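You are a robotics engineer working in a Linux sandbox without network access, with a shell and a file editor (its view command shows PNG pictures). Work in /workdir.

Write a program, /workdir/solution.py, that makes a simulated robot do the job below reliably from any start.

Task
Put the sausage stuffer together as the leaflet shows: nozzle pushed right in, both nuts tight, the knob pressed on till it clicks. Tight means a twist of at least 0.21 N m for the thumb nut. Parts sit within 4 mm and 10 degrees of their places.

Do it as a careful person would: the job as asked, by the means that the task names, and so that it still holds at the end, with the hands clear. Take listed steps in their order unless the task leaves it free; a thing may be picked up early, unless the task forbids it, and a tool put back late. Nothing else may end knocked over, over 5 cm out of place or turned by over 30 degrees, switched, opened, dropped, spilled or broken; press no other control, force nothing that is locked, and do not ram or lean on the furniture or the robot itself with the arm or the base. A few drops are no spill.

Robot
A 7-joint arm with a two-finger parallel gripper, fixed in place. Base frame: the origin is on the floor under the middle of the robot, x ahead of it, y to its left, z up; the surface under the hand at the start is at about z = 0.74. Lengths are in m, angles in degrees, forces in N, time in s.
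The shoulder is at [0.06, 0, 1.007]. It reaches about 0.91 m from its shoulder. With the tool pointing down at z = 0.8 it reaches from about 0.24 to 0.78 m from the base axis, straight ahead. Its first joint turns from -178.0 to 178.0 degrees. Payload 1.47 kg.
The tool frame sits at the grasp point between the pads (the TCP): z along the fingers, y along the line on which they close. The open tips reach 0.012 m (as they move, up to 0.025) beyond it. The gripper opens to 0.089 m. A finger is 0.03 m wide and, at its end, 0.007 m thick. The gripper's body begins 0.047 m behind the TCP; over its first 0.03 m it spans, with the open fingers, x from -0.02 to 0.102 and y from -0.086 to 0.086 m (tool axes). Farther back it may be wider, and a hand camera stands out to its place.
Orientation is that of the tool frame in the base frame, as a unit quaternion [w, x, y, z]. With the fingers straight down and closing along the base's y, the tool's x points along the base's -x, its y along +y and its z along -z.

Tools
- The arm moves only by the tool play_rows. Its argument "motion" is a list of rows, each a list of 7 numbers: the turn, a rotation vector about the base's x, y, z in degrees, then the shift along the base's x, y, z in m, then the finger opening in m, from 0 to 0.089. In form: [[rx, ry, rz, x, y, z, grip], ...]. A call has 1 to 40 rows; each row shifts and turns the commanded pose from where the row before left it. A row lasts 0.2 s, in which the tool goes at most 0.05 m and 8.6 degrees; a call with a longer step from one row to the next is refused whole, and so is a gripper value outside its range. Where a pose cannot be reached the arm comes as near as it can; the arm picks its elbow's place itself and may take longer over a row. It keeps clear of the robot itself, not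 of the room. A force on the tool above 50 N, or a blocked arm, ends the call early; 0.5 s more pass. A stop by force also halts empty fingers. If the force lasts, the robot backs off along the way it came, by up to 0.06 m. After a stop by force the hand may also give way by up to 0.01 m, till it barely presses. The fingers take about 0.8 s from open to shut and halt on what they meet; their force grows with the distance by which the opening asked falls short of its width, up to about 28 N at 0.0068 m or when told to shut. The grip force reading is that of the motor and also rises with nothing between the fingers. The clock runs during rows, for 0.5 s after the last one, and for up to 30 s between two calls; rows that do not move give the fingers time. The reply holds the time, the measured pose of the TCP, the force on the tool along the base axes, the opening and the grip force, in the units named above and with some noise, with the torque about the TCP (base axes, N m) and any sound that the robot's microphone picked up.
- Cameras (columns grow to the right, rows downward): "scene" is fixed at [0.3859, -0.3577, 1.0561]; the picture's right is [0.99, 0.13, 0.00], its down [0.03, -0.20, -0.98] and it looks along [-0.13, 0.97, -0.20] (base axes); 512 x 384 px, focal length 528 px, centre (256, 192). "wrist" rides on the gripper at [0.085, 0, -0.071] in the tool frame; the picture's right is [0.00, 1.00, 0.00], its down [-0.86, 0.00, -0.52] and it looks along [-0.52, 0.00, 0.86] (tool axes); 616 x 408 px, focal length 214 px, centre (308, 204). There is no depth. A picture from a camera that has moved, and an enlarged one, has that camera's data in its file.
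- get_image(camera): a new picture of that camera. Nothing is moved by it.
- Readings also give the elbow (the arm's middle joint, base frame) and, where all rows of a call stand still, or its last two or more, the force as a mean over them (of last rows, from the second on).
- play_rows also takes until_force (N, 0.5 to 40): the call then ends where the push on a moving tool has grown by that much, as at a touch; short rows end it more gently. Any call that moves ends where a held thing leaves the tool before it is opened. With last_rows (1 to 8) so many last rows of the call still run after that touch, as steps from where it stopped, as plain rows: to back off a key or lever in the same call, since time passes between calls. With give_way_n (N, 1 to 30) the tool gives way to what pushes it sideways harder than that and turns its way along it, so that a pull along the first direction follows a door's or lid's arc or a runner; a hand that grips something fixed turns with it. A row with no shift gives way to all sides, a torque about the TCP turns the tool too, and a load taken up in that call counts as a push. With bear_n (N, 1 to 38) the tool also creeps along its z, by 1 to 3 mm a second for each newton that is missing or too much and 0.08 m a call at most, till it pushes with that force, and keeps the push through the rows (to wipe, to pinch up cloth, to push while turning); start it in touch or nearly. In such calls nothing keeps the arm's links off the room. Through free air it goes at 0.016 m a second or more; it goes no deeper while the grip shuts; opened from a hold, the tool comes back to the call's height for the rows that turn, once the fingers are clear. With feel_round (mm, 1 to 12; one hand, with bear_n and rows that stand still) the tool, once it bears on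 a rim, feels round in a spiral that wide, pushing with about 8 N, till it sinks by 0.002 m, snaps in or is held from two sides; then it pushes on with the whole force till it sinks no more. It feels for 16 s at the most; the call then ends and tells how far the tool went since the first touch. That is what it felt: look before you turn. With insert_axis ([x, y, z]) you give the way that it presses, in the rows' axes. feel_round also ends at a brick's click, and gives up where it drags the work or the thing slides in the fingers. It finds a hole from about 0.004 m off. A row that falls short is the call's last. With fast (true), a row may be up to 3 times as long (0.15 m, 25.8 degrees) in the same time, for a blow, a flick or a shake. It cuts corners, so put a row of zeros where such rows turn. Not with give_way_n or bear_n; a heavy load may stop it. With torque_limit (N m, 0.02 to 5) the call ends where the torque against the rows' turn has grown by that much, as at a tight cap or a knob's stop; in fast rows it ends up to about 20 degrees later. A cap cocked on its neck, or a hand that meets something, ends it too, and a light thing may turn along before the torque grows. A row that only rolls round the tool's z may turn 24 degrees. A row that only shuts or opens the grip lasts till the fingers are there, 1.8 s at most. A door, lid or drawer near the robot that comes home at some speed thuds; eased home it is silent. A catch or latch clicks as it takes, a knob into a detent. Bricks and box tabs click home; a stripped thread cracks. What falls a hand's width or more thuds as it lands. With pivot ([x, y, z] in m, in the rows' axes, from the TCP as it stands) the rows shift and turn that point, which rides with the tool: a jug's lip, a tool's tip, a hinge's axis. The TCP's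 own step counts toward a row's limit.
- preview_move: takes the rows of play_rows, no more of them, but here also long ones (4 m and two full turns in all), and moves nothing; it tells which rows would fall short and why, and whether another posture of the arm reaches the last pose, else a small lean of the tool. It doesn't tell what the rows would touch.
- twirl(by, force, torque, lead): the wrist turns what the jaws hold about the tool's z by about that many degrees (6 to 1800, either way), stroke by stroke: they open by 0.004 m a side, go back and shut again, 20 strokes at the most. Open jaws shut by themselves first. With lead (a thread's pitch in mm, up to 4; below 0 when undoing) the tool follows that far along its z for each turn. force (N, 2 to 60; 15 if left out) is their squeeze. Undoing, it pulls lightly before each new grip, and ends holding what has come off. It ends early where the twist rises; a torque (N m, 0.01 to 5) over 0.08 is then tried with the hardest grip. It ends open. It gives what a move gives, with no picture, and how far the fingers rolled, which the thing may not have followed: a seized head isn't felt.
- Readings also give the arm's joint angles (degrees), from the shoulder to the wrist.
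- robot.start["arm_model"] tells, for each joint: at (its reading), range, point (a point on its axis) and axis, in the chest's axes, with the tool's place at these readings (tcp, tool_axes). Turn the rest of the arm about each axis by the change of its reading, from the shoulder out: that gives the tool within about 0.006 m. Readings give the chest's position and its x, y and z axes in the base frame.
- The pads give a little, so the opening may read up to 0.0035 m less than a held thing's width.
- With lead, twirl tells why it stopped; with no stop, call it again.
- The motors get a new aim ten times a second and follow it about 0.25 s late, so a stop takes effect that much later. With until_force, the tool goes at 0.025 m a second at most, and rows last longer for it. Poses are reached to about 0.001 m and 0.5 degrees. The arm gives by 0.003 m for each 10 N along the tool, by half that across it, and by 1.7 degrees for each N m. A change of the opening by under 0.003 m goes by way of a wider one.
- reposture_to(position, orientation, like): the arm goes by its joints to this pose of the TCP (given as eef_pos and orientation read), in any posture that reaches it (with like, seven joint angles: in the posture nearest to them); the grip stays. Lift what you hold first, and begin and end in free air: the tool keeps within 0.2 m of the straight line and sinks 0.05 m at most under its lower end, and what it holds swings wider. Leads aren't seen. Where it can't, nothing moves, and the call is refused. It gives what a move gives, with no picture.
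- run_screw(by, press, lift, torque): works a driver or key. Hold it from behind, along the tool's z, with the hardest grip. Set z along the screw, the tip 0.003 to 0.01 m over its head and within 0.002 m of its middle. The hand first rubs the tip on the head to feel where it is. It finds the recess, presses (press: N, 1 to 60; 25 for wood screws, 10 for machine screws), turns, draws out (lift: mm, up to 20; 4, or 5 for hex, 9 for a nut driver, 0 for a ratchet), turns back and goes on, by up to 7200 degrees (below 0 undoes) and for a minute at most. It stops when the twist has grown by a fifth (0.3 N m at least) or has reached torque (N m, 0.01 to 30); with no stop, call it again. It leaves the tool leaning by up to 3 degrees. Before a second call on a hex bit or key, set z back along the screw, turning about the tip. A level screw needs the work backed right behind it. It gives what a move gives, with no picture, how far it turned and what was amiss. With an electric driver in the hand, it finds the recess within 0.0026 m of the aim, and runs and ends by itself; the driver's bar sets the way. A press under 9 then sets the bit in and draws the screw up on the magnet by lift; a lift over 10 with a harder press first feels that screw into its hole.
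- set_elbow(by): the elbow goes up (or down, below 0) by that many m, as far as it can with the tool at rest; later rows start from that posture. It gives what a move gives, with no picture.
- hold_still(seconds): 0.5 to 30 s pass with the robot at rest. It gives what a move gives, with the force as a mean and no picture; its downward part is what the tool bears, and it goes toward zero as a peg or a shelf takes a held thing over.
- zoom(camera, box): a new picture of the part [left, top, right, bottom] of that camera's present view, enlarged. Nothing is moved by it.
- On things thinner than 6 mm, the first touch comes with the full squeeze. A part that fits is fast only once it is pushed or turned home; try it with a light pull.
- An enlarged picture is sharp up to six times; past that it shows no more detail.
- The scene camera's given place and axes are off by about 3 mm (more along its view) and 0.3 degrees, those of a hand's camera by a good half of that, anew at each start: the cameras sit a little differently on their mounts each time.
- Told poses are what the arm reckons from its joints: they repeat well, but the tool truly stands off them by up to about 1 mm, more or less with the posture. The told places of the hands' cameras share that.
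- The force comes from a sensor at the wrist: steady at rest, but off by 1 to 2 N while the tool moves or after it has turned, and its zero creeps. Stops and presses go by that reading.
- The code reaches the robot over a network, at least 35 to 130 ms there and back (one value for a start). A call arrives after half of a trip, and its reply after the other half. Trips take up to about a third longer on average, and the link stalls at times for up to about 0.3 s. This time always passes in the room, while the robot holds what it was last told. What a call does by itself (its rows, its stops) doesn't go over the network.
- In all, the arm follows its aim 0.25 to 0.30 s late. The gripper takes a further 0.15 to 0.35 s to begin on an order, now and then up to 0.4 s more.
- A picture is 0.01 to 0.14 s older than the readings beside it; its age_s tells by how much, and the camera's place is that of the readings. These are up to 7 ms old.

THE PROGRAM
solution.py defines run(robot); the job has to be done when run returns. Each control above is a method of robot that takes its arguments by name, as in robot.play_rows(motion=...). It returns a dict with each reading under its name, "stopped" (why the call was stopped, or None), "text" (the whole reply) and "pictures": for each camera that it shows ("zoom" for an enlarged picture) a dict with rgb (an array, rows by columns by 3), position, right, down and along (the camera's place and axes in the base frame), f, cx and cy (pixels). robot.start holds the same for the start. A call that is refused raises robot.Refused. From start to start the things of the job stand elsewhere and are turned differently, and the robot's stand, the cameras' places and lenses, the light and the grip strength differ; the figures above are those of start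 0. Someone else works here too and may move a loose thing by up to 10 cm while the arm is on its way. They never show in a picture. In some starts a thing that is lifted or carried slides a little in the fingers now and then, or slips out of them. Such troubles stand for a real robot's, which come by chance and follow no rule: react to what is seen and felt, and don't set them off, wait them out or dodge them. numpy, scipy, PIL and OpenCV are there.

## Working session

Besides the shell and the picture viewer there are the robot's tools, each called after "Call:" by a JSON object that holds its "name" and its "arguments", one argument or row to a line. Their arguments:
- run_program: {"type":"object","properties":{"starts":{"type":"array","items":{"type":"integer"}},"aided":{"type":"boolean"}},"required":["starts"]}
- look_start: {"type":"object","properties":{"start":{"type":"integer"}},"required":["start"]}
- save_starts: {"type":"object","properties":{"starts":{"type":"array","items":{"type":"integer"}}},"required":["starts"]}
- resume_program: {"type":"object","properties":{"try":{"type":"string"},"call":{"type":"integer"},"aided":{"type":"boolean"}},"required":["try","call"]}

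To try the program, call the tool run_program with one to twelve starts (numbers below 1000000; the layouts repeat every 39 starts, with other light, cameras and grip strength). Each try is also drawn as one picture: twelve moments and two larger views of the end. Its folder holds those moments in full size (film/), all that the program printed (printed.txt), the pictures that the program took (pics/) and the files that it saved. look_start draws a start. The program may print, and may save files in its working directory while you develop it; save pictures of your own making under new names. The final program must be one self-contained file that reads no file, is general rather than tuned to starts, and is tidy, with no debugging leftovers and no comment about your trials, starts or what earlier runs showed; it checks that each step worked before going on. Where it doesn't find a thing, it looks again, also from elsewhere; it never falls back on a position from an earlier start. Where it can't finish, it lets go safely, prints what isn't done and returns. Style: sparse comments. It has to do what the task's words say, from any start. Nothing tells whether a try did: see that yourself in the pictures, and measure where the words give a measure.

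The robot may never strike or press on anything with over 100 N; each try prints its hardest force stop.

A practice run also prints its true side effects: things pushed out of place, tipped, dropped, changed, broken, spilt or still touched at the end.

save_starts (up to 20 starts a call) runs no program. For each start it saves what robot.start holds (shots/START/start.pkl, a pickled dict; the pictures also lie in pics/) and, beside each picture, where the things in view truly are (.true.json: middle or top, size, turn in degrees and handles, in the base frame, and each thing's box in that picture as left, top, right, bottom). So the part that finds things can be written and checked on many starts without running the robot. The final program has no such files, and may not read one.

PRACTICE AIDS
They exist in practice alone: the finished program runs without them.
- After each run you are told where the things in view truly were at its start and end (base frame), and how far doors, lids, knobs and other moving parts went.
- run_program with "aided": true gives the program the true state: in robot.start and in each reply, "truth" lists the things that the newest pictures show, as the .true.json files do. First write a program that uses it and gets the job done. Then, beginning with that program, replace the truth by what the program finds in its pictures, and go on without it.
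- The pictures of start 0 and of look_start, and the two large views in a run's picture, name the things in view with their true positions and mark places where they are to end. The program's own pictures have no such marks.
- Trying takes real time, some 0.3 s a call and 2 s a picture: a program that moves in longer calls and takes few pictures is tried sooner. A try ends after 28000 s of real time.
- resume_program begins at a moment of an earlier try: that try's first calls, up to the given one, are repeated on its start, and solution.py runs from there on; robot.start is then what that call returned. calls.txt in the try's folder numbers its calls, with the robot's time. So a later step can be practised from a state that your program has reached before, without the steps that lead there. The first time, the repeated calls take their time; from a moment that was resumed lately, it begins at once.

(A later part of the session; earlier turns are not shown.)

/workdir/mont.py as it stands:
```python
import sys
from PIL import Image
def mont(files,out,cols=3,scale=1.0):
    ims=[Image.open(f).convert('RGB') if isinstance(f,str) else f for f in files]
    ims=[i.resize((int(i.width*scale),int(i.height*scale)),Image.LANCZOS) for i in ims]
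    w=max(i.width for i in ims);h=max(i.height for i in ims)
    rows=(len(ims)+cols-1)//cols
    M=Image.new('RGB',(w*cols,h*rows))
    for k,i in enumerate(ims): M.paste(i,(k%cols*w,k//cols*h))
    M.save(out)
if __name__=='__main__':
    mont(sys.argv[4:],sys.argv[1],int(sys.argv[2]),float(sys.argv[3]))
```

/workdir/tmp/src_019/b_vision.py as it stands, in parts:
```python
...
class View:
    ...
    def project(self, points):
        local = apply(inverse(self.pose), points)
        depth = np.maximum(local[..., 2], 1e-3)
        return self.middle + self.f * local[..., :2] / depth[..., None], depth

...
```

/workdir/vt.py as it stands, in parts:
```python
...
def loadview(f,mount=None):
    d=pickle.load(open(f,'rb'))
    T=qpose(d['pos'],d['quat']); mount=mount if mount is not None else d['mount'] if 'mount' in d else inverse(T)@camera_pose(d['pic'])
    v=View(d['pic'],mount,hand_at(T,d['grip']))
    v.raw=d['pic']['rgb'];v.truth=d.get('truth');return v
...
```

Call:
{"name": "run_program", "arguments": {
  "starts": [41,44,45,46,47,49,51,53],
  "aided": true
}}

```text
start 41: the program ran to its end; ended at 632 s after 239 calls; force stops 0; side effects: stuffer piston on the floor; picture: runs/021_start41/film.png
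truly, at the start (base frame, m): stuffer barrel middle [0.364, 0.25, 0.809], turned -61.0 degrees; stuffer nozzle middle [0.436, 0.46, 0.771], turned -90.0 degrees; stuffer piston middle [0.341, 0.121, 0.837], turned 174.0 degrees; stuffer crossbar middle [0.53, 0.016, 0.76], turned 154.0 degrees; stop ring middle [0.354, 0.326, 0.763], turned -158.0 degrees; thumb nut middle [0.403, 0.066, 0.763], turned -151.0 degrees; thumb nut middle [0.311, -0.009, 0.763], turned 57.0 degrees; palm knob middle [0.348, -0.118, 0.771], turned -175.0 degrees; stuffer frame middle [0.48, 0.19, 0.83], turned -90.0 degrees; long blue board middle [0.45, 0.19, 0.756], turned -90.0 degrees
truly, at the end (base frame, m): stuffer barrel middle [0.468, 0.19, 0.823], turned -91.0 degrees; stuffer nozzle middle [0.404, 0.192, 0.784], turned -108.0 degrees; stuffer crossbar middle [0.53, 0.016, 0.76], turned 154.0 degrees; stop ring middle [0.36, 0.339, 0.763], turned -161.0 degrees; thumb nut middle [0.403, 0.066, 0.763], turned -151.0 degrees; thumb nut middle [0.311, -0.009, 0.763], turned 57.0 degrees; palm knob middle [0.348, -0.118, 0.771], turned -175.0 degrees; sausage stuffer leaflet middle [0.72, 0.19, 0.873], turned -90.0 degrees; stuffer frame middle [0.48, 0.19, 0.83], turned -90.0 degrees; long blue board middle [0.45, 0.19, 0.756], turned -90.0 degrees
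DROP barrel [0.405 0.241 1.002]
trying again: test drop
DROP nozzle [0.429 0.395 0.838]
trying again: test drop
DROP piston [0.359 0.129 0.995]
trying again: test drop
Stopped: not to be seen: piston. Not done: piston in the barrel, crossbar on the posts, first nut tight, second nut tight, stop ring on the rod, knob clicked on

start 44: the program ran to its end; ended at 603 s after 206 calls; force stops 3, the hardest at 50 N; side effects: none; picture: runs/021_start44/film.png
truly, at the start (base frame, m): stuffer barrel middle [0.674, 0.235, 0.809], turned -65.0 degrees; stuffer nozzle middle [0.586, 0.36, 0.771], turned -90.0 degrees; stuffer piston middle [0.467, 0.187, 0.837], turned -66.0 degrees; stuffer crossbar middle [0.666, -0.2, 0.76], turned 140.0 degrees; stop ring middle [0.476, -0.016, 0.763], turned -10.0 degrees; thumb nut middle [0.562, -0.04, 0.763], turned -143.0 degrees; thumb nut middle [0.504, -0.168, 0.763], turned 0.0 degrees; palm knob middle [0.485, -0.274, 0.771], turned -113.0 degrees; stuffer frame middle [0.63, 0.09, 0.83], turned -90.0 degrees; long blue board middle [0.6, 0.09, 0.756], turned -90.0 degrees
truly, at the end (base frame, m): stuffer barrel middle [0.615, 0.294, 0.779], turned 66.0 degrees; stuffer nozzle middle [0.586, 0.359, 0.771], turned -90.0 degrees; stuffer piston middle [0.467, 0.187, 0.837], turned -66.0 degrees; stuffer crossbar middle [0.666, -0.2, 0.76], turned 140.0 degrees; stop ring middle [0.476, -0.016, 0.763], turned -10.0 degrees; thumb nut middle [0.562, -0.04, 0.763], turned -143.0 degrees; thumb nut middle [0.504, -0.168, 0.763], turned 0.0 degrees; palm knob middle [0.485, -0.274, 0.771], turned -113.0 degrees; stuffer frame middle [0.63, 0.089, 0.83], turned -90.0 degrees; long blue board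 middle [0.6, 0.09, 0.756], turned -90.0 degrees; sausage stuffer leaflet middle [0.876, 0.073, 0.873], turned -88.0 degrees
DROP barrel [0.668 0.181 1.013]
trying again: test drop
trying again: the barrel is not where it was put
trying again: stopped in row 32: the force on the tool passed its limit at 50 N (the readings are from after the stop); the commanded pose is now the measured one
trying again: stopped in row 30: the force on the tool passed its limit at 50 N (the readings are from after the stop); the commanded pose is now the measured one
trying again: stopped in row 29: the force on the tool passed its limit at 50 N (the readings are from after the stop); the commanded pose is now the measured one
trying again: the barrel is not where it was put
Stopped: a step went wrong too often. Not done: barrel in the frame, nozzle pushed in, piston in the barrel, crossbar on the posts, first nut tight, second nut tight, stop ring on the rod, knob clicked on

start 45: the program ran to its end; ended at 496 s after 135 calls; force stops 0; side effects: none; picture: runs/021_start45/film.png
truly, at the start (base frame, m): stuffer barrel middle [0.113, 0.461, 0.809], turned 66.0 degrees; stuffer nozzle middle [0.124, 0.634, 0.771], turned -45.0 degrees; stuffer piston middle [0.608, 0.369, 0.837], turned -12.0 degrees; stuffer crossbar middle [0.554, 0.256, 0.76], turned 145.0 degrees; stop ring middle [0.238, 0.467, 0.763], turned 30.0 degrees; thumb nut middle [0.338, 0.276, 0.763], turned 10.0 degrees; thumb nut middle [0.405, 0.248, 0.763], turned -64.0 degrees; palm knob middle [0.493, 0.114, 0.771], turned -89.0 degrees; long blue board middle [0.325, 0.453, 0.756], turned -45.0 degrees; stuffer frame middle [0.346, 0.474, 0.83], turned -45.0 degrees
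truly, at the end (base frame, m): stuffer barrel middle [0.255, 0.553, 0.782], turned 154.0 degrees; stuffer nozzle middle [0.125, 0.633, 0.771], turned -45.0 degrees; stuffer piston middle [0.608, 0.369, 0.837], turned -12.0 degrees; stuffer crossbar middle [0.554, 0.256, 0.76], turned 145.0 degrees; stop ring middle [0.238, 0.467, 0.763], turned 30.0 degrees; thumb nut middle [0.338, 0.276, 0.763], turned 10.0 degrees; thumb nut middle [0.405, 0.248, 0.763], turned -64.0 degrees; palm knob middle [0.493, 0.114, 0.771], turned -89.0 degrees
DROP barrel [0.169 0.481 0.926]
trying again: test drop
trying again: the barrel is not where it was
Stopped: not to be seen: barrel. Not done: barrel in the frame, nozzle pushed in, piston in the barrel, crossbar on the posts, first nut tight, second nut tight, stop ring on the rod, knob clicked on

start 46: the program ran to its end; ended at 398 s after 117 calls; force stops 0; side effects: none; picture: runs/021_start46/film.png
truly, at the start (base frame, m): stuffer barrel middle [0.137, 0.397, 0.809], turned 17.0 degrees; stuffer nozzle middle [0.054, 0.634, 0.771], turned -45.0 degrees; stuffer piston middle [0.258, 0.258, 0.837], turned 113.0 degrees; stuffer crossbar middle [0.513, 0.18, 0.76], turned 35.0 degrees; stop ring middle [0.293, 0.614, 0.763], turned 37.0 degrees; thumb nut middle [0.26, 0.358, 0.763], turned -123.0 degrees; thumb nut middle [0.325, 0.218, 0.763], turned 72.0 degrees; palm knob middle [0.358, 0.151, 0.771], turned -106.0 degrees; stuffer frame middle [0.276, 0.474, 0.83], turned -45.0 degrees; long blue board middle [0.255, 0.453, 0.756], turned -45.0 degrees
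truly, at the end (base frame, m): stuffer barrel middle [0.112, 0.404, 0.779], turned -70.0 degrees; stuffer nozzle middle [0.054, 0.633, 0.771], turned -45.0 degrees; stuffer piston middle [0.258, 0.258, 0.837], turned 113.0 degrees; stuffer crossbar middle [0.513, 0.18, 0.76], turned 35.0 degrees; stop ring middle [0.293, 0.614, 0.763], turned 37.0 degrees; thumb nut middle [0.26, 0.358, 0.763], turned -123.0 degrees; thumb nut middle [0.325, 0.218, 0.763], turned 72.0 degrees; palm knob middle [0.358, 0.151, 0.771], turned -106.0 degrees; stuffer frame middle [0.276, 0.474, 0.83], turned -45.0 degrees; long blue board middle [0.255, 0.453, 0.756], turned -45.0 degrees
trying again: the part slipped out of the fingers
Stopped: not to be seen: barrel. Not done: barrel in the frame, nozzle pushed in, piston in the barrel, crossbar on the posts, first nut tight, second nut tight, stop ring on the rod, knob clicked on

start 47: the program ran to its end; ended at 1058 s after 369 calls; force stops 0; side effects: none; picture: runs/021_start47/film.png
truly, at the start (base frame, m): stuffer barrel middle [0.132, 0.625, 0.809], turned 47.0 degrees; stuffer nozzle middle [0.018, 0.669, 0.771], turned -45.0 degrees; stuffer piston middle [0.423, 0.167, 0.837], turned 48.0 degrees; stuffer crossbar middle [0.398, 0.364, 0.76], turned 135.0 degrees; stop ring middle [0.209, 0.289, 0.763], turned 46.0 degrees; thumb nut middle [0.265, 0.305, 0.763], turned 70.0 degrees; thumb nut middle [0.314, 0.182, 0.763], turned 165.0 degrees; palm knob middle [0.37, 0.213, 0.771], turned 0.0 degrees; stuffer frame middle [0.24, 0.509, 0.83], turned -45.0 degrees; long blue board middle [0.219, 0.488, 0.756], turned -45.0 degrees; sausage stuffer leaflet middle [0.445, 0.647, 0.873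], turned -45.0 degrees
truly, at the end (base frame, m): stuffer barrel middle [0.231, 0.501, 0.823], turned -45.0 degrees; stuffer nozzle middle [0.011, 0.662, 0.771], turned -45.0 degrees; stuffer piston middle [0.423, 0.167, 0.837], turned 48.0 degrees; stuffer crossbar middle [0.398, 0.364, 0.76], turned 135.0 degrees; stop ring middle [0.209, 0.289, 0.763], turned 46.0 degrees; thumb nut middle [0.265, 0.305, 0.763], turned 70.0 degrees; thumb nut middle [0.314, 0.182, 0.763], turned 165.0 degrees; palm knob middle [0.37, 0.213, 0.771], turned 0.0 degrees; stuffer frame middle [0.24, 0.509, 0.83], turned -45.0 degrees; long blue board middle [0.219, 0.488, 0.756], turned -45.0 degrees
DROP barrel [0.169 0.594 1.026]
trying again: test drop
trying again: the barrel cannot be reached
trying again: the barrel is not where it was put
trying again: the barrel cannot be reached
trying again: the barrel is not where it was put
trying again: the nozzle cannot be reached
trying again: the nozzle cannot be reached
trying again: the nozzle cannot be reached
trying again: the nozzle cannot be reached
trying again: the nozzle cannot be reached
trying again: the nozzle cannot be reached
Stopped: a step went wrong too often. Not done: nozzle pushed in, piston in the barrel, crossbar on the posts, first nut tight, second nut tight, stop ring on the rod, knob clicked on

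start 49: the program ran to its end; ended at 894 s after 274 calls; force stops 0; side effects: none; picture: runs/021_start49/film.png
truly, at the start (base frame, m): stuffer barrel middle [0.524, 0.285, 0.809], turned -65.0 degrees; stuffer nozzle middle [0.436, 0.41, 0.771], turned -90.0 degrees; stuffer piston middle [0.463, -0.059, 0.837], turned -82.0 degrees; stuffer crossbar middle [0.315, -0.047, 0.76], turned -80.0 degrees; stop ring middle [0.585, 0.18, 0.763], turned -155.0 degrees; thumb nut middle [0.39, -0.01, 0.763], turned -90.0 degrees; thumb nut middle [0.404, -0.055, 0.763], turned -80.0 degrees; palm knob middle [0.414, -0.147, 0.771], turned -108.0 degrees; stuffer frame middle [0.48, 0.14, 0.83], turned -90.0 degrees; long blue board middle [0.45, 0.14, 0.756], turned -90.0 degrees; sausage stuffer leaflet middle [0.72, 0.127, 0.873], turned -90.0 degrees
truly, at the end (base frame, m): stuffer barrel middle [0.584, 0.322, 0.793], turned -37.0 degrees; stuffer nozzle middle [0.436, 0.41, 0.771], turned -90.0 degrees; stuffer piston middle [0.463, -0.059, 0.837], turned -82.0 degrees; stuffer crossbar middle [0.315, -0.047, 0.76], turned -80.0 degrees; stop ring middle [0.585, 0.18, 0.763], turned -155.0 degrees; thumb nut middle [0.39, -0.01, 0.763], turned -90.0 degrees; thumb nut middle [0.404, -0.055, 0.763], turned -80.0 degrees; palm knob middle [0.414, -0.147, 0.771], turned -108.0 degrees; sausage stuffer leaflet middle [0.72, 0.127, 0.873], turned -90.0 degrees; stuffer frame middle [0.48, 0.14, 0.83], turned -90.0 degrees; long blue board middle [0.45, 0.14, 0.756], turned -90.0 degrees
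DROP barrel [0.535 0.29  1.011]
trying again: test drop
trying again: the barrel is not where it was put
trying again: there is no free way
trying again: the barrel is not where it was put
Stopped: not to be seen: barrel. Not done: barrel in the frame, nozzle pushed in, piston in the barrel, crossbar on the posts, first nut tight, second nut tight, stop ring on the rod, knob clicked on

start 51: the program ran to its end; ended at 432 s after 144 calls; force stops 0; side effects: none; picture: runs/021_start51/film.png
truly, at the start (base frame, m): stuffer barrel middle [0.308, -0.003, 0.809], turned -162.0 degrees; stuffer nozzle middle [0.436, 0.31, 0.771], turned -90.0 degrees; stuffer piston middle [0.315, -0.118, 0.837], turned -109.0 degrees; stuffer crossbar middle [0.513, -0.213, 0.76], turned 174.0 degrees; stop ring middle [0.306, 0.219, 0.763], turned 159.0 degrees; thumb nut middle [0.379, -0.13, 0.763], turned -176.0 degrees; thumb nut middle [0.314, -0.185, 0.763], turned 155.0 degrees; palm knob middle [0.353, -0.259, 0.771], turned 116.0 degrees; stuffer frame middle [0.48, 0.04, 0.83], turned -90.0 degrees; long blue board middle [0.45, 0.04, 0.756], turned -90.0 degrees
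truly, at the end (base frame, m): stuffer barrel middle [0.467, 0.04, 0.823], turned -90.0 degrees; stuffer nozzle middle [0.468, 0.145, 0.765], turned 87.0 degrees; stuffer piston middle [0.315, -0.118, 0.837], turned -109.0 degrees; stuffer crossbar middle [0.513, -0.213, 0.76], turned 174.0 degrees; stop ring middle [0.306, 0.219, 0.763], turned 159.0 degrees; thumb nut middle [0.379, -0.13, 0.763], turned -176.0 degrees; thumb nut middle [0.314, -0.185, 0.763], turned 155.0 degrees; palm knob middle [0.353, -0.259, 0.771], turned 116.0 degrees; stuffer frame middle [0.48, 0.04, 0.83], turned -90.0 degrees; long blue board middle [0.45, 0.04, 0.756], turned -90.0 degrees; sausage stuffer leaflet middle [0.72, 0.04, 0.873], turned -90.0 degrees
DROP barrel [ 0.35  -0.006  0.925]
trying again: test drop
DROP nozzle [0.424 0.178 0.927]
trying again: test drop
trying again: the nozzle cannot be reached
trying again: the nozzle cannot be reached
trying again: the nozzle cannot be reached
trying again: the nozzle cannot be reached
trying again: the nozzle cannot be reached
Stopped: a step went wrong too often. Not done: nozzle pushed in, piston in the barrel, crossbar on the posts, first nut tight, second nut tight, stop ring on the rod, knob clicked on

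start 53: the program ran to its end; ended at 841 s after 345 calls; force stops 0; side effects: stuffer piston was dropped, not set down; stuffer yoke was dropped, not set down; stuffer barrel was dropped, not set down; picture: runs/021_start53/film.png
truly, at the start (base frame, m): stuffer barrel middle [0.136, 0.424, 0.809], turned 136.0 degrees; stuffer nozzle middle [0.089, 0.598, 0.771], turned -45.0 degrees; stuffer piston middle [0.23, 0.383, 0.837], turned -19.0 degrees; stuffer crossbar middle [0.456, 0.292, 0.76], turned -74.0 degrees; stop ring middle [0.461, 0.409, 0.763], turned 166.0 degrees; thumb nut middle [0.297, 0.296, 0.763], turned 100.0 degrees; thumb nut middle [0.428, 0.206, 0.763], turned 53.0 degrees; palm knob middle [0.458, 0.141, 0.771], turned -121.0 degrees
truly, at the end (base frame, m): stuffer barrel middle [0.303, 0.431, 0.823], turned -45.0 degrees; stuffer nozzle middle [0.257, 0.385, 0.784], turned 118.0 degrees; stuffer piston middle [0.311, 0.439, 0.856], turned -12.0 degrees; stuffer crossbar middle [0.428, 0.421, 0.76], turned -54.0 degrees; stop ring middle [0.472, 0.415, 0.763], turned 153.0 degrees; thumb nut middle [0.297, 0.296, 0.763], turned 100.0 degrees; thumb nut middle [0.428, 0.206, 0.763], turned 53.0 degrees; palm knob middle [0.458, 0.141, 0.771], turned -121.0 degrees; sausage stuffer leaflet middle [0.495, 0.601, 0.873], turned -46.0 degrees; stuffer frame middle [0.311, 0.438, 0.83], turned -45.0 degrees; long blue board middle [0.29, 0.417, 0.756], turned -45.0 degrees
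DROP barrel [0.22  0.438 1.041]
trying again: test drop
DROP nozzle [0.207 0.427 0.955]
trying again: test drop
DROP piston [0.234 0.496 1.074]
trying again: test drop
DROP crossbar [0.385 0.38  0.994]
trying again: test drop
trying again: the crossbar cannot be reached
trying again: the crossbar cannot be reached
trying again: the crossbar cannot be reached
trying again: the crossbar cannot be reached
trying again: the crossbar cannot be reached
Stopped: a step went wrong too often. Not done: crossbar on the posts, first nut tight, second nut tight, stop ring on the rod, knob clicked on
```

```bash
cd /workdir
for s in 46 45 44; do echo "== $s"; grep -n "" runs/021_start$s/log.txt | sed -n '/left the tool\|DROP/,$p' | grep "@ barrel\|left the\|limit\|short\|grip<take" | cut -c1-190 | head -34; done
```

```text
== 46
63:  #41 _insert2<carry<bring t=111/169 p=[0.2299, 0.4591, 1.0276] F=[0.4, -0.3, -0.7] g=0.0 q=[63, 2, 7, 105, 0, 73, 103] stopped in row 13: the held thing left the tool; the commanded pose
72:   @ barrel candidate 0.38 c=[210.6 755.9 763.4] tilt=90.1 yaw=-134.5 ERR=[ 98.6 351.9 -15.6] true tilt=90 yaw=-70.0
79:   @ barrel studied 0.23 c=[207.7 746.5 795. ] tilt=0.0 yaw=-113.7 ERR=[ 95.7 342.5  16. ] true tilt=90 yaw=-70.0
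80:   @ barrel candidate 0.34 c=[-33.3 495.  770.4] tilt=97.0 yaw=-127.1 ERR=[-145.3   91.    -8.6] true tilt=90 yaw=-70.0
85:   @ barrel studied 0.00 none
86:   @ barrel candidate 0.33 c=[ -2.1 872.1 795. ] tilt=0.0 yaw=174.3 ERR=[-114.1  468.1   16. ] true tilt=90 yaw=-70.0
92:   @ barrel studied 0.23 c=[  3.2 883.  795. ] tilt=0.0 yaw=157.4 ERR=[-108.8  479.    16. ] true tilt=90 yaw=-70.0
93:   @ barrel candidate 0.32 c=[125.6 427.7 809. ] tilt=0.0 yaw=-60.8 ERR=[13.6 23.7 30. ] true tilt=90 yaw=-70.0
100:   @ barrel studied 0.30 c=[113.4 414.9 785.3] tilt=115.1 yaw=-83.3 ERR=[ 1.4 10.9  6.3] true tilt=90 yaw=-70.0
109:   @ barrel candidate 0.36 c=[332.7 538.2 782.1] tilt=91.2 yaw=-132.4 ERR=[220.7 134.2   3.1] true tilt=90 yaw=-70.0
114:   @ barrel studied 0.19 c=[330.1 556.4 794.5] tilt=101.1 yaw=7.9 ERR=[218.1 152.4  15.5] true tilt=90 yaw=-70.0
115:   @ barrel candidate 0.33 c=[365.5 505.2 781.5] tilt=89.9 yaw=-135.2 ERR=[253.5 101.2   2.5] true tilt=90 yaw=-70.0
120:   @ barrel studied 0.31 c=[347.2 523.1 784.2] tilt=99.3 yaw=-137.2 ERR=[235.2 119.1   5.2] true tilt=90 yaw=-70.0
121:   @ barrel candidate 0.31 c=[ 80.7 425.4 789.3] tilt=89.2 yaw=-62.7 ERR=[-31.3  21.4  10.3] true tilt=90 yaw=-70.0
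126:   @ barrel studied 0.00 none
127:   @ barrel candidate 0.31 c=[680.7 201.  795. ] tilt=0.0 yaw=72.0 ERR=[ 568.7 -203.    16. ] true tilt=90 yaw=-70.0
132:   @ barrel studied 0.00 none
141:   @ barrel candidate 0.48 c=[482.9 147.7 809. ] tilt=0.0 yaw=-78.7 ERR=[ 370.9 -256.3   30. ] true tilt=90 yaw=-70.0
146:   @ barrel studied 0.17 c=[471.5 118.1 781.7] tilt=101.0 yaw=129.9 ERR=[ 359.5 -285.9    2.7] true tilt=90 yaw=-70.0
147:   @ barrel candidate 0.46 c=[501.8 141.8 809. ] tilt=0.0 yaw=44.7 ERR=[ 389.8 -262.2   30. ] true tilt=90 yaw=-70.0
152:   @ barrel studied 0.13 c=[515.8 139.2 793.1] tilt=83.4 yaw=-57.1 ERR=[ 403.8 -264.8   14.1] true tilt=90 yaw=-70.0
153:   @ barrel candidate 0.37 c=[134.7 427.9 809. ] tilt=0.0 yaw=31.7 ERR=[22.7 23.9 30. ] true tilt=90 yaw=-70.0
159:   @ barrel studied 0.28 c=[122.2 430.  809. ] tilt=0.0 yaw=113.0 ERR=[10.2 26.  30. ] true tilt=90 yaw=-70.0
160:   @ barrel candidate 0.29 c=[142.6 389.  809. ] tilt=0.0 yaw=-11.4 ERR=[ 30.6 -15.   30. ] true tilt=90 yaw=-70.0
165:   @ barrel studied 0.32 c=[107.2 385.4 795.6] tilt=121.5 yaw=91.6 ERR=[ -4.8 -18.6  16.6] true tilt=90 yaw=-70.0
== 45
61:   @ barrel candidate 0.35 c=[259.8 775.7 766.4] tilt=88.6 yaw=47.2 ERR=[  4.8 222.7 -15.6] true tilt=90 yaw=154.0
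67:   @ barrel studied 0.33 c=[255.9 775.9 776.7] tilt=103.2 yaw=-128.6 ERR=[  0.9 222.9  -5.3] true tilt=90 yaw=154.0
68:   @ barrel candidate 0.31 c=[314.5 215.  775.9] tilt=100.6 yaw=-141.4 ERR=[  59.5 -338.    -6.1] true tilt=90 yaw=154.0
73:   @ barrel studied 0.00 none
74:   @ barrel candidate 0.30 c=[249.5 590.6 809. ] tilt=0.0 yaw=96.2 ERR=[-5.5 37.6 27. ] true tilt=90 yaw=154.0
79:   @ barrel studied 0.47 c=[238.3 558.6 785.3] tilt=114.5 yaw=141.7 ERR=[-16.7   5.6   3.3] true tilt=90 yaw=154.0
82:   @ barrel refit 0.80 moved 10.2 c=[242.  556.6 776.1] tilt=98.8 yaw=151.8 ERR=[-13.    3.6  -5.9] true tilt=90 yaw=154.0
90:   @ barrel studied 0.00 none
98:   @ barrel candidate 0.38 c=[571.5 469.3 769.3] tilt=94.2 yaw=-115.5 ERR=[316.5 -83.7 -12.7] true tilt=90 yaw=154.0
103:   @ barrel studied 0.40 c=[565.7 478.9 786.8] tilt=119.5 yaw=27.4 ERR=[310.7 -74.1   4.8] true tilt=90 yaw=154.0
104:   @ barrel candidate 0.37 c=[478.6 558.8 764.6] tilt=92.1 yaw=-131.7 ERR=[223.6   5.8 -17.4] true tilt=90 yaw=154.0
110:   @ barrel studied 0.29 c=[490.7 536.8 795. ] tilt=0.0 yaw=19.2 ERR=[235.7 -16.2  13. ] true tilt=90 yaw=154.0
111:   @ barrel candidate 0.36 c=[514.5  72.5 771.5] tilt=89.6 yaw=44.6 ERR=[ 259.5 -480.5  -10.5] true tilt=90 yaw=154.0
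116:   @ barrel studied 0.21 c=[521.8  67.8 783.9] tilt=109.6 yaw=-148.9 ERR=[ 266.8 -485.2    1.9] true tilt=90 yaw=154.0
117:   @ barrel candidate 0.34 c=[259.6 774.9 773.3] tilt=83.2 yaw=-152.5 ERR=[  4.6 221.9  -8.7] true tilt=90 yaw=154.0
122:   @ barrel studied 0.34 c=[256.2 775.9 769.1] tilt=111.3 yaw=-128.0 ERR=[  1.2 222.9 -12.9] true tilt=90 yaw=154.0
131:   @ barrel candidate 0.40 c=[228.9 552.2 809. ] tilt=0.0 yaw=137.9 ERR=[-26.1  -0.8  27. ] true tilt=90 yaw=154.0
136:   @ barrel studied 0.00 none
137:   @ barrel candidate 0.33 c=[281.6 504.4 823. ] tilt=0.0 yaw=-120.8 ERR=[ 26.6 -48.6  41. ] true tilt=90 yaw=154.0
143:   @ barrel studied 0.32 c=[280.7 503.  823. ] tilt=0.0 yaw=-110.1 ERR=[ 25.7 -50.   41. ] true tilt=90 yaw=154.0
144:   @ barrel candidate 0.28 c=[759.2 205.5 795. ] tilt=0.0 yaw=96.0 ERR=[ 504.2 -347.5   13. ] true tilt=90 yaw=154.0
149:   @ barrel studied 0.28 c=[751.  189.6 781. ] tilt=100.8 yaw=-115.3 ERR=[ 496.  -363.4   -1. ] true tilt=90 yaw=154.0
150:   @ barrel candidate 0.28 c=[528.2 295.3 809. ] tilt=0.0 yaw=108.0 ERR=[ 273.2 -257.7   27. ] true tilt=90 yaw=154.0
155:   @ barrel studied 0.13 c=[552.6 283.4 805.4] tilt=48.8 yaw=41.0 ERR=[ 297.6 -269.6   23.4] true tilt=90 yaw=154.0
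164:   @ barrel candidate 0.29 c=[413.1 618.9 764.4] tilt=96.6 yaw=-130.6 ERR=[158.1  65.9 -17.6] true tilt=90 yaw=154.0
170:   @ barrel studied 0.30 c=[398.4 644.3 795. ] tilt=0.0 yaw=-173.6 ERR=[143.4  91.3  13. ] true tilt=90 yaw=154.0
171:   @ barrel candidate 0.29 c=[280.9 497.6 823. ] tilt=0.0 yaw=-108.9 ERR=[ 25.9 -55.4  41. ] true tilt=90 yaw=154.0
177:   @ barrel studied 0.33 c=[281.  502.7 823. ] tilt=0.0 yaw=-110.7 ERR=[ 26.  -50.3  41. ] true tilt=90 yaw=154.0
178:   @ barrel candidate 0.25 c=[241.  526.7 809. ] tilt=0.0 yaw=53.0 ERR=[-14.  -26.3  27. ] true tilt=90 yaw=154.0
183:   @ barrel studied 0.00 none
184:   @ barrel candidate 0.25 c=[585.8  50.3 765.2] tilt=93.2 yaw=-80.2 ERR=[ 330.8 -502.7  -16.8] true tilt=90 yaw=154.0
189:   @ barrel studied 0.21 c=[613.9  43.5 789.6] tilt=127.2 yaw=163.8 ERR=[ 358.9 -509.5    7.6] true tilt=90 yaw=154.0
== 44
63:   @ barrel candidate 0.59 c=[732.8 216.6 772.1] tilt=99.1 yaw=-95.7 ERR=[ 5.8 -8.4 -6.9] true tilt=90 yaw=81.0
69:   @ barrel studied 0.53 c=[730.7 217.7 775. ] tilt=99.2 yaw=-95.4 ERR=[ 3.7 -7.3 -4. ] true tilt=90 yaw=81.0
72:   @ barrel refit 0.77 moved 5.3 c=[726.4 217.8 771.8] tilt=90.2 yaw=-98.9 ERR=[-0.6 -7.2 -7.2] true tilt=90 yaw=81.0
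76:   @ barrel refit 0.82 moved 0.1 c=[726.5 217.8 771.9] tilt=90.2 yaw=-98.7 ERR=[-0.5 -7.2 -7.1] true tilt=90 yaw=81.0
79:  #56 grip<take<carry t=168/343 p=[0.7164, 0.2165, 0.7844] F=[0.6, 0.2, 0.0] g=0.0573 q=[11, 50, 12, 76, -20, 46, 39] 
81:   @ barrel gripped, 58 edges c=[726.5 217.8 771.9] tilt=90.2 yaw=-98.6 ERR=[-0.5 -7.2 -7.1] true tilt=90 yaw=82.0
85:   @ barrel held c=[726.3 217.8 802.1] tilt=90.2 yaw=-98.6 ERR=[-0.7 -7.2 -6.9] true tilt=90 yaw=82.0
89:   @ barrel held c=[606.5 271.2 809.4] tilt=90.1 yaw=-89.6 ERR=[ 1.5 -9.8 -4.6] true tilt=90 yaw=91.0
92:   short barrel -6.6
100:   @ barrel studied 0.00 none
108:   @ barrel candidate 0.51 c=[434.9 400.3 776.1] tilt=90.7 yaw=179.4 ERR=[-172.1  123.3   -2.9] true tilt=90 yaw=92.0
113:   @ barrel studied 0.00 none
114:   @ barrel candidate 0.36 c=[466.1 198.5 809. ] tilt=0.0 yaw=-143.2 ERR=[-140.9  -78.5   30. ] true tilt=90 yaw=92.0
122:   @ barrel studied 0.18 c=[457.  182.2 809. ] tilt=0.0 yaw=-109.5 ERR=[-150.   -94.8   30. ] true tilt=90 yaw=92.0
123:   @ barrel candidate 0.35 c=[ 494.7 -305.9  795.9] tilt=80.3 yaw=164.5 ERR=[-112.3 -582.9   16.9] true tilt=90 yaw=92.0
128:   @ barrel studied 0.22 c=[ 477.2 -317.4  787.7] tilt=105.0 yaw=-179.5 ERR=[-129.8 -594.4    8.7] true tilt=90 yaw=92.0
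129:   @ barrel candidate 0.34 c=[784.7 129.7 769. ] tilt=80.7 yaw=156.8 ERR=[ 177.7 -147.3  -10. ] true tilt=90 yaw=92.0
134:   @ barrel studied 0.33 c=[783.2 127.  771.8] tilt=103.9 yaw=-177.0 ERR=[ 176.2 -150.    -7.2] true tilt=90 yaw=92.0
143:   @ barrel candidate 0.32 c=[603.3 285.  801.8] tilt=98.0 yaw=-117.2 ERR=[-3.7  8.  22.8] true tilt=90 yaw=92.0
148:   @ barrel studied 0.61 c=[609.4 279.  784.9] tilt=109.1 yaw=66.8 ERR=[2.4 2.  5.9] true tilt=90 yaw=92.0
151:   @ barrel refit 0.64 moved 2.6 c=[610.  278.1 787.3] tilt=110.0 yaw=67.2 ERR=[3.  1.1 8.3] true tilt=90 yaw=92.0
155:  #113 grip<take<carry t=378/887 p=[0.6208, 0.2696, 0.7936] F=[-0.3, -0.1, 0.1] g=0.0575 q=[14, 49, 14, 74, -7, 66, -148] 
157:   @ barrel gripped, 35 edges c=[610.  278.4 787.3] tilt=110.0 yaw=67.2 ERR=[ 1.  -2.6  8.3] true tilt=90 yaw=85.0
161:   @ barrel held c=[609.6 278.1 817.6] tilt=110.0 yaw=67.2 ERR=[ 0.6 -1.9  8.6] true tilt=90 yaw=86.0
162:  #117 go<travel<insert t=387/901 p=[0.5961, 0.2692, 0.826] F=[0.1, -0.2, -0.7] g=0.0573 q=[20, 37, -5, 93, 45, 62, -14] stopped in row 32: the force on the tool passed its limit at 50 N
167:   @ barrel held c=[610.5 278.6 794.7] tilt=107.2 yaw=69.7 ERR=[ 0.5 -2.4  1.7] true tilt=92 yaw=82.0
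171:   short barrel -3.3
179:   @ barrel studied 0.59 c=[612.7 283.8 786.9] tilt=108.7 yaw=63.0 ERR=[2.7 2.8 7.9] true tilt=90 yaw=87.0
183:   @ barrel refit 0.66 moved 1.7 c=[612.8 283.  785.4] tilt=109.4 yaw=61.9 ERR=[2.8 2.  6.4] true tilt=90 yaw=87.0
187:  #137 grip<take<carry t=438/965 p=[0.6239, 0.2727, 0.7917] F=[0.0, 0.0, 0.0] g=0.0573 q=[15, 50, 14, 73, -5, 67, -142] 
189:   @ barrel gripped, 32 edges c=[612.7 282.7 785.4] tilt=109.4 yaw=61.9 ERR=[ 1.7 -3.3  6.4] true tilt=90 yaw=78.0
193:   @ barrel held c=[612.7 282.6 815.5] tilt=109.4 yaw=61.9 ERR=[ 1.7 -2.4  6.5] true tilt=90 yaw=79.0
194:  #141 go<travel<insert t=447/978 p=[0.5955, 0.2747, 0.829] F=[0.1, 0.7, -1.2] g=0.0573 q=[17, 35, -2, 97, 49, 58, -19] stopped in row 30: the force on the tool passed its limit at 50 N 
199:   @ barrel held c=[613.7 282.4 799.8] tilt=109.2 yaw=61.6 ERR=[ 1.7 -2.6  6.8] true tilt=90 yaw=79.0
```

```bash
cd /workdir && python3 - <<'EOF'
from PIL import Image
from mont import mont
ims=[]
for s in (46,45,44,49,47,51,53,41):
    im=Image.open(f'runs/021_start{s}/film.png'); ims.append(im.crop((650,600,1270,1000)))
mont(ims,'tmp/ends.png',3,0.85)
EOF
```

```text
(no output)
```

View /workdir/tmp/ends.png

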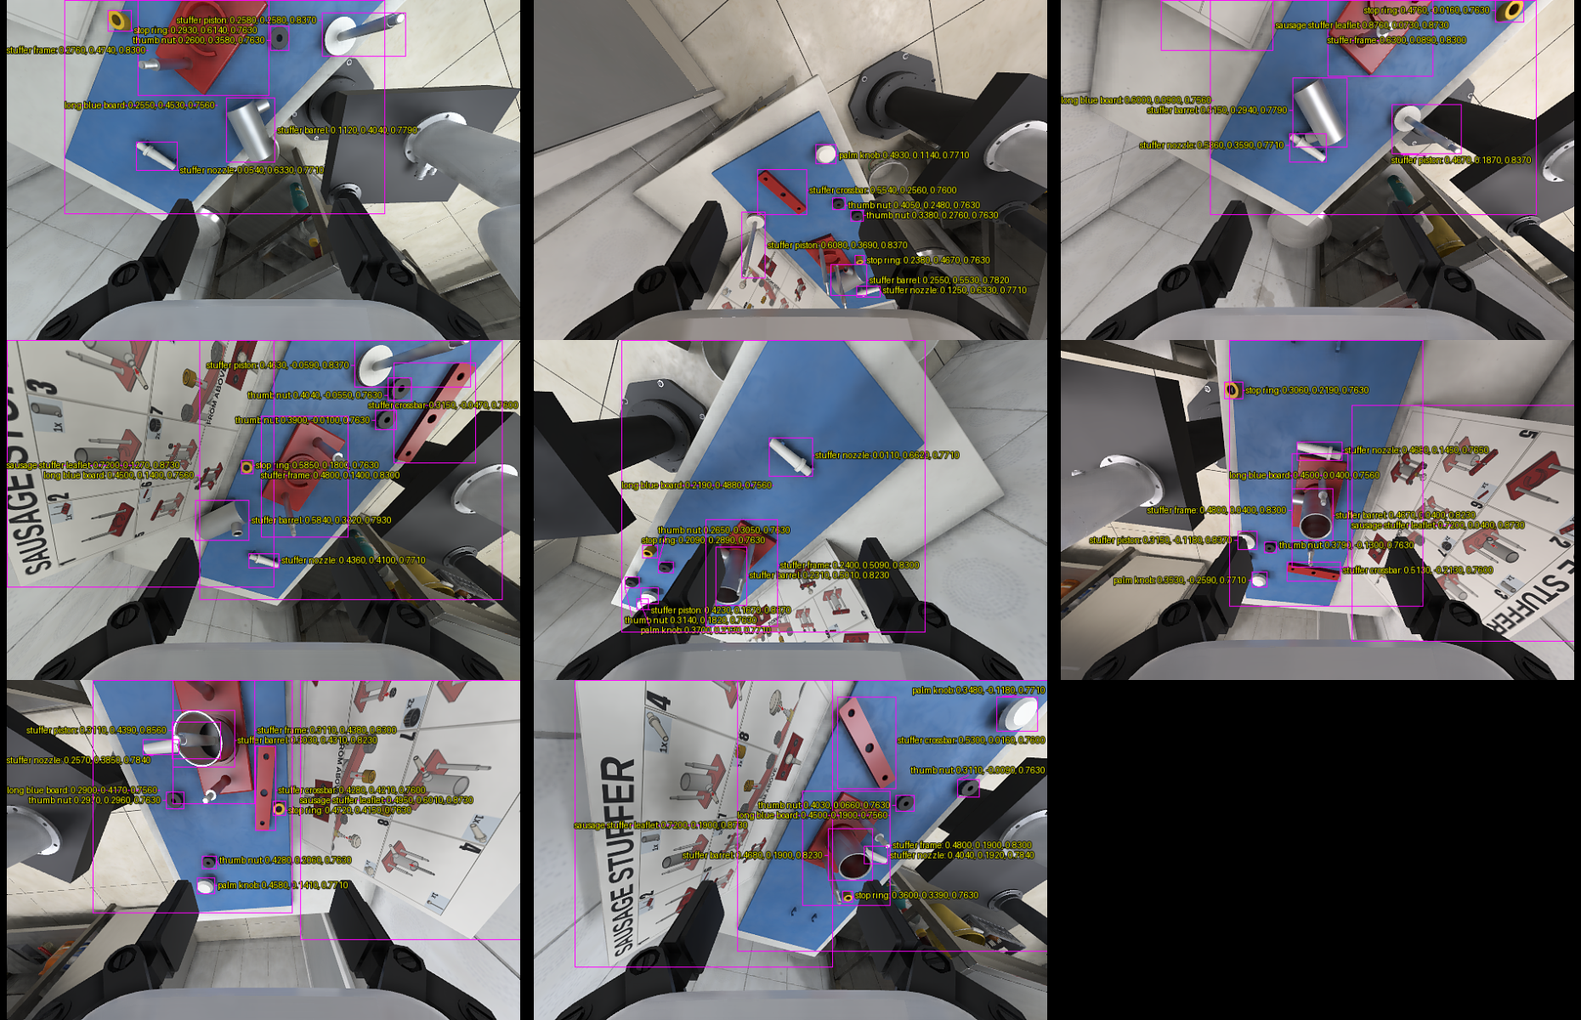

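```bash
cd /workdir
cat > t_ly.py <<'EOF'
from vt import *
import re
def lying_views(s,run='021'):
    out=[]
    for f in sorted(glob.glob(f'runs/{run}_start{s}/v*.pkl')):
        d=pickle.load(open(f,'rb'))
        t=[t for t in d['truth'] or [] if 'barrel' in t['name'] and t['tilt']>30]
        if t: out.append((f,d['who'],t[0]))
    return out
if __name__=='__main__':
    ims=[]
    for s in (44,45,46,47,49):
        L=lying_views(s); print(s,len(L)); print(L[0][2]); k=0
        for f,who,t in L:
            v=loadview(f)
            if 'study' in who and np.linalg.norm(v.project(np.array(t['centre']))[0]-v.size/2)<90 and k<4:
                ims.append(Image.fromarray(v.raw)); k+=1; print('   ',f,t['centre'],t['yaw'],t['tilt'])
    mont(ims,'tmp/ly.png',4,0.65)
EOF
python3 t_ly.py
```

```text
44 58
{'name': 'stuffer barrel', 'centre': [0.727, 0.225, 0.779], 'size': [0.058, 0.08, 0.11], 'yaw': 81.0, 'tilt': 90, 'foot_top_z': [0.738, 0.82]}
    runs/021_start44/v046.pkl [0.727, 0.225, 0.779] 81.0 90
    runs/021_start44/v048.pkl [0.727, 0.225, 0.779] 81.0 90
    runs/021_start44/v068.pkl [0.607, 0.277, 0.779] 92.0 90
    runs/021_start44/v070.pkl [0.607, 0.277, 0.779] 92.0 90
45 47
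{'name': 'stuffer barrel', 'centre': [0.255, 0.553, 0.782], 'size': [0.058, 0.08, 0.11], 'yaw': 154.0, 'tilt': 90, 'foot_top_z': [0.751, 0.814]}
    runs/021_start45/v052.pkl [0.255, 0.553, 0.782] 154.0 90
    runs/021_start45/v059.pkl [0.255, 0.553, 0.782] 154.0 90
    runs/021_start45/v063.pkl [0.255, 0.553, 0.782] 154.0 90
    runs/021_start45/v096.pkl [0.255, 0.553, 0.782] 154.0 90
46 35
{'name': 'stuffer barrel', 'centre': [0.112, 0.404, 0.779], 'size': [0.058, 0.08, 0.11], 'yaw': -70.0, 'tilt': 90, 'foot_top_z': [0.738, 0.82]}
    runs/021_start46/v064.pkl [0.112, 0.404, 0.779] -70.0 90
    runs/021_start46/v068.pkl [0.112, 0.404, 0.779] -70.0 90
    runs/021_start46/v088.pkl [0.112, 0.404, 0.779] -70.0 90
    runs/021_start46/v110.pkl [0.112, 0.404, 0.779] -70.0 90
47 93
{'name': 'stuffer barrel', 'centre': [0.076, 0.675, 0.78], 'size': [0.058, 0.08, 0.11], 'yaw': -160.0, 'tilt': 90, 'foot_top_z': [0.742, 0.817]}
    runs/021_start47/v050.pkl [0.076, 0.675, 0.78] -160.0 90
    runs/021_start47/v052.pkl [0.076, 0.675, 0.78] -160.0 90
    runs/021_start47/v071.pkl [0.09, 0.625, 0.779] 135.0 90
    runs/021_start47/v073.pkl [0.09, 0.625, 0.779] 135.0 90
49 101
{'name': 'stuffer barrel', 'centre': [0.585, 0.321, 0.793], 'size': [0.058, 0.08, 0.11], 'yaw': -37.0, 'tilt': 90, 'foot_top_z': [0.744, 0.842]}
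    runs/021_start49/v078.pkl [0.585, 0.321, 0.793] -37.0 90
    runs/021_start49/v084.pkl [0.585, 0.321, 0.793] -37.0 90
    runs/021_start49/v086.pkl [0.585, 0.321, 0.793] -37.0 90
    runs/021_start49/v107.pkl [0.586, 0.321, 0.793] -37.0 90
```

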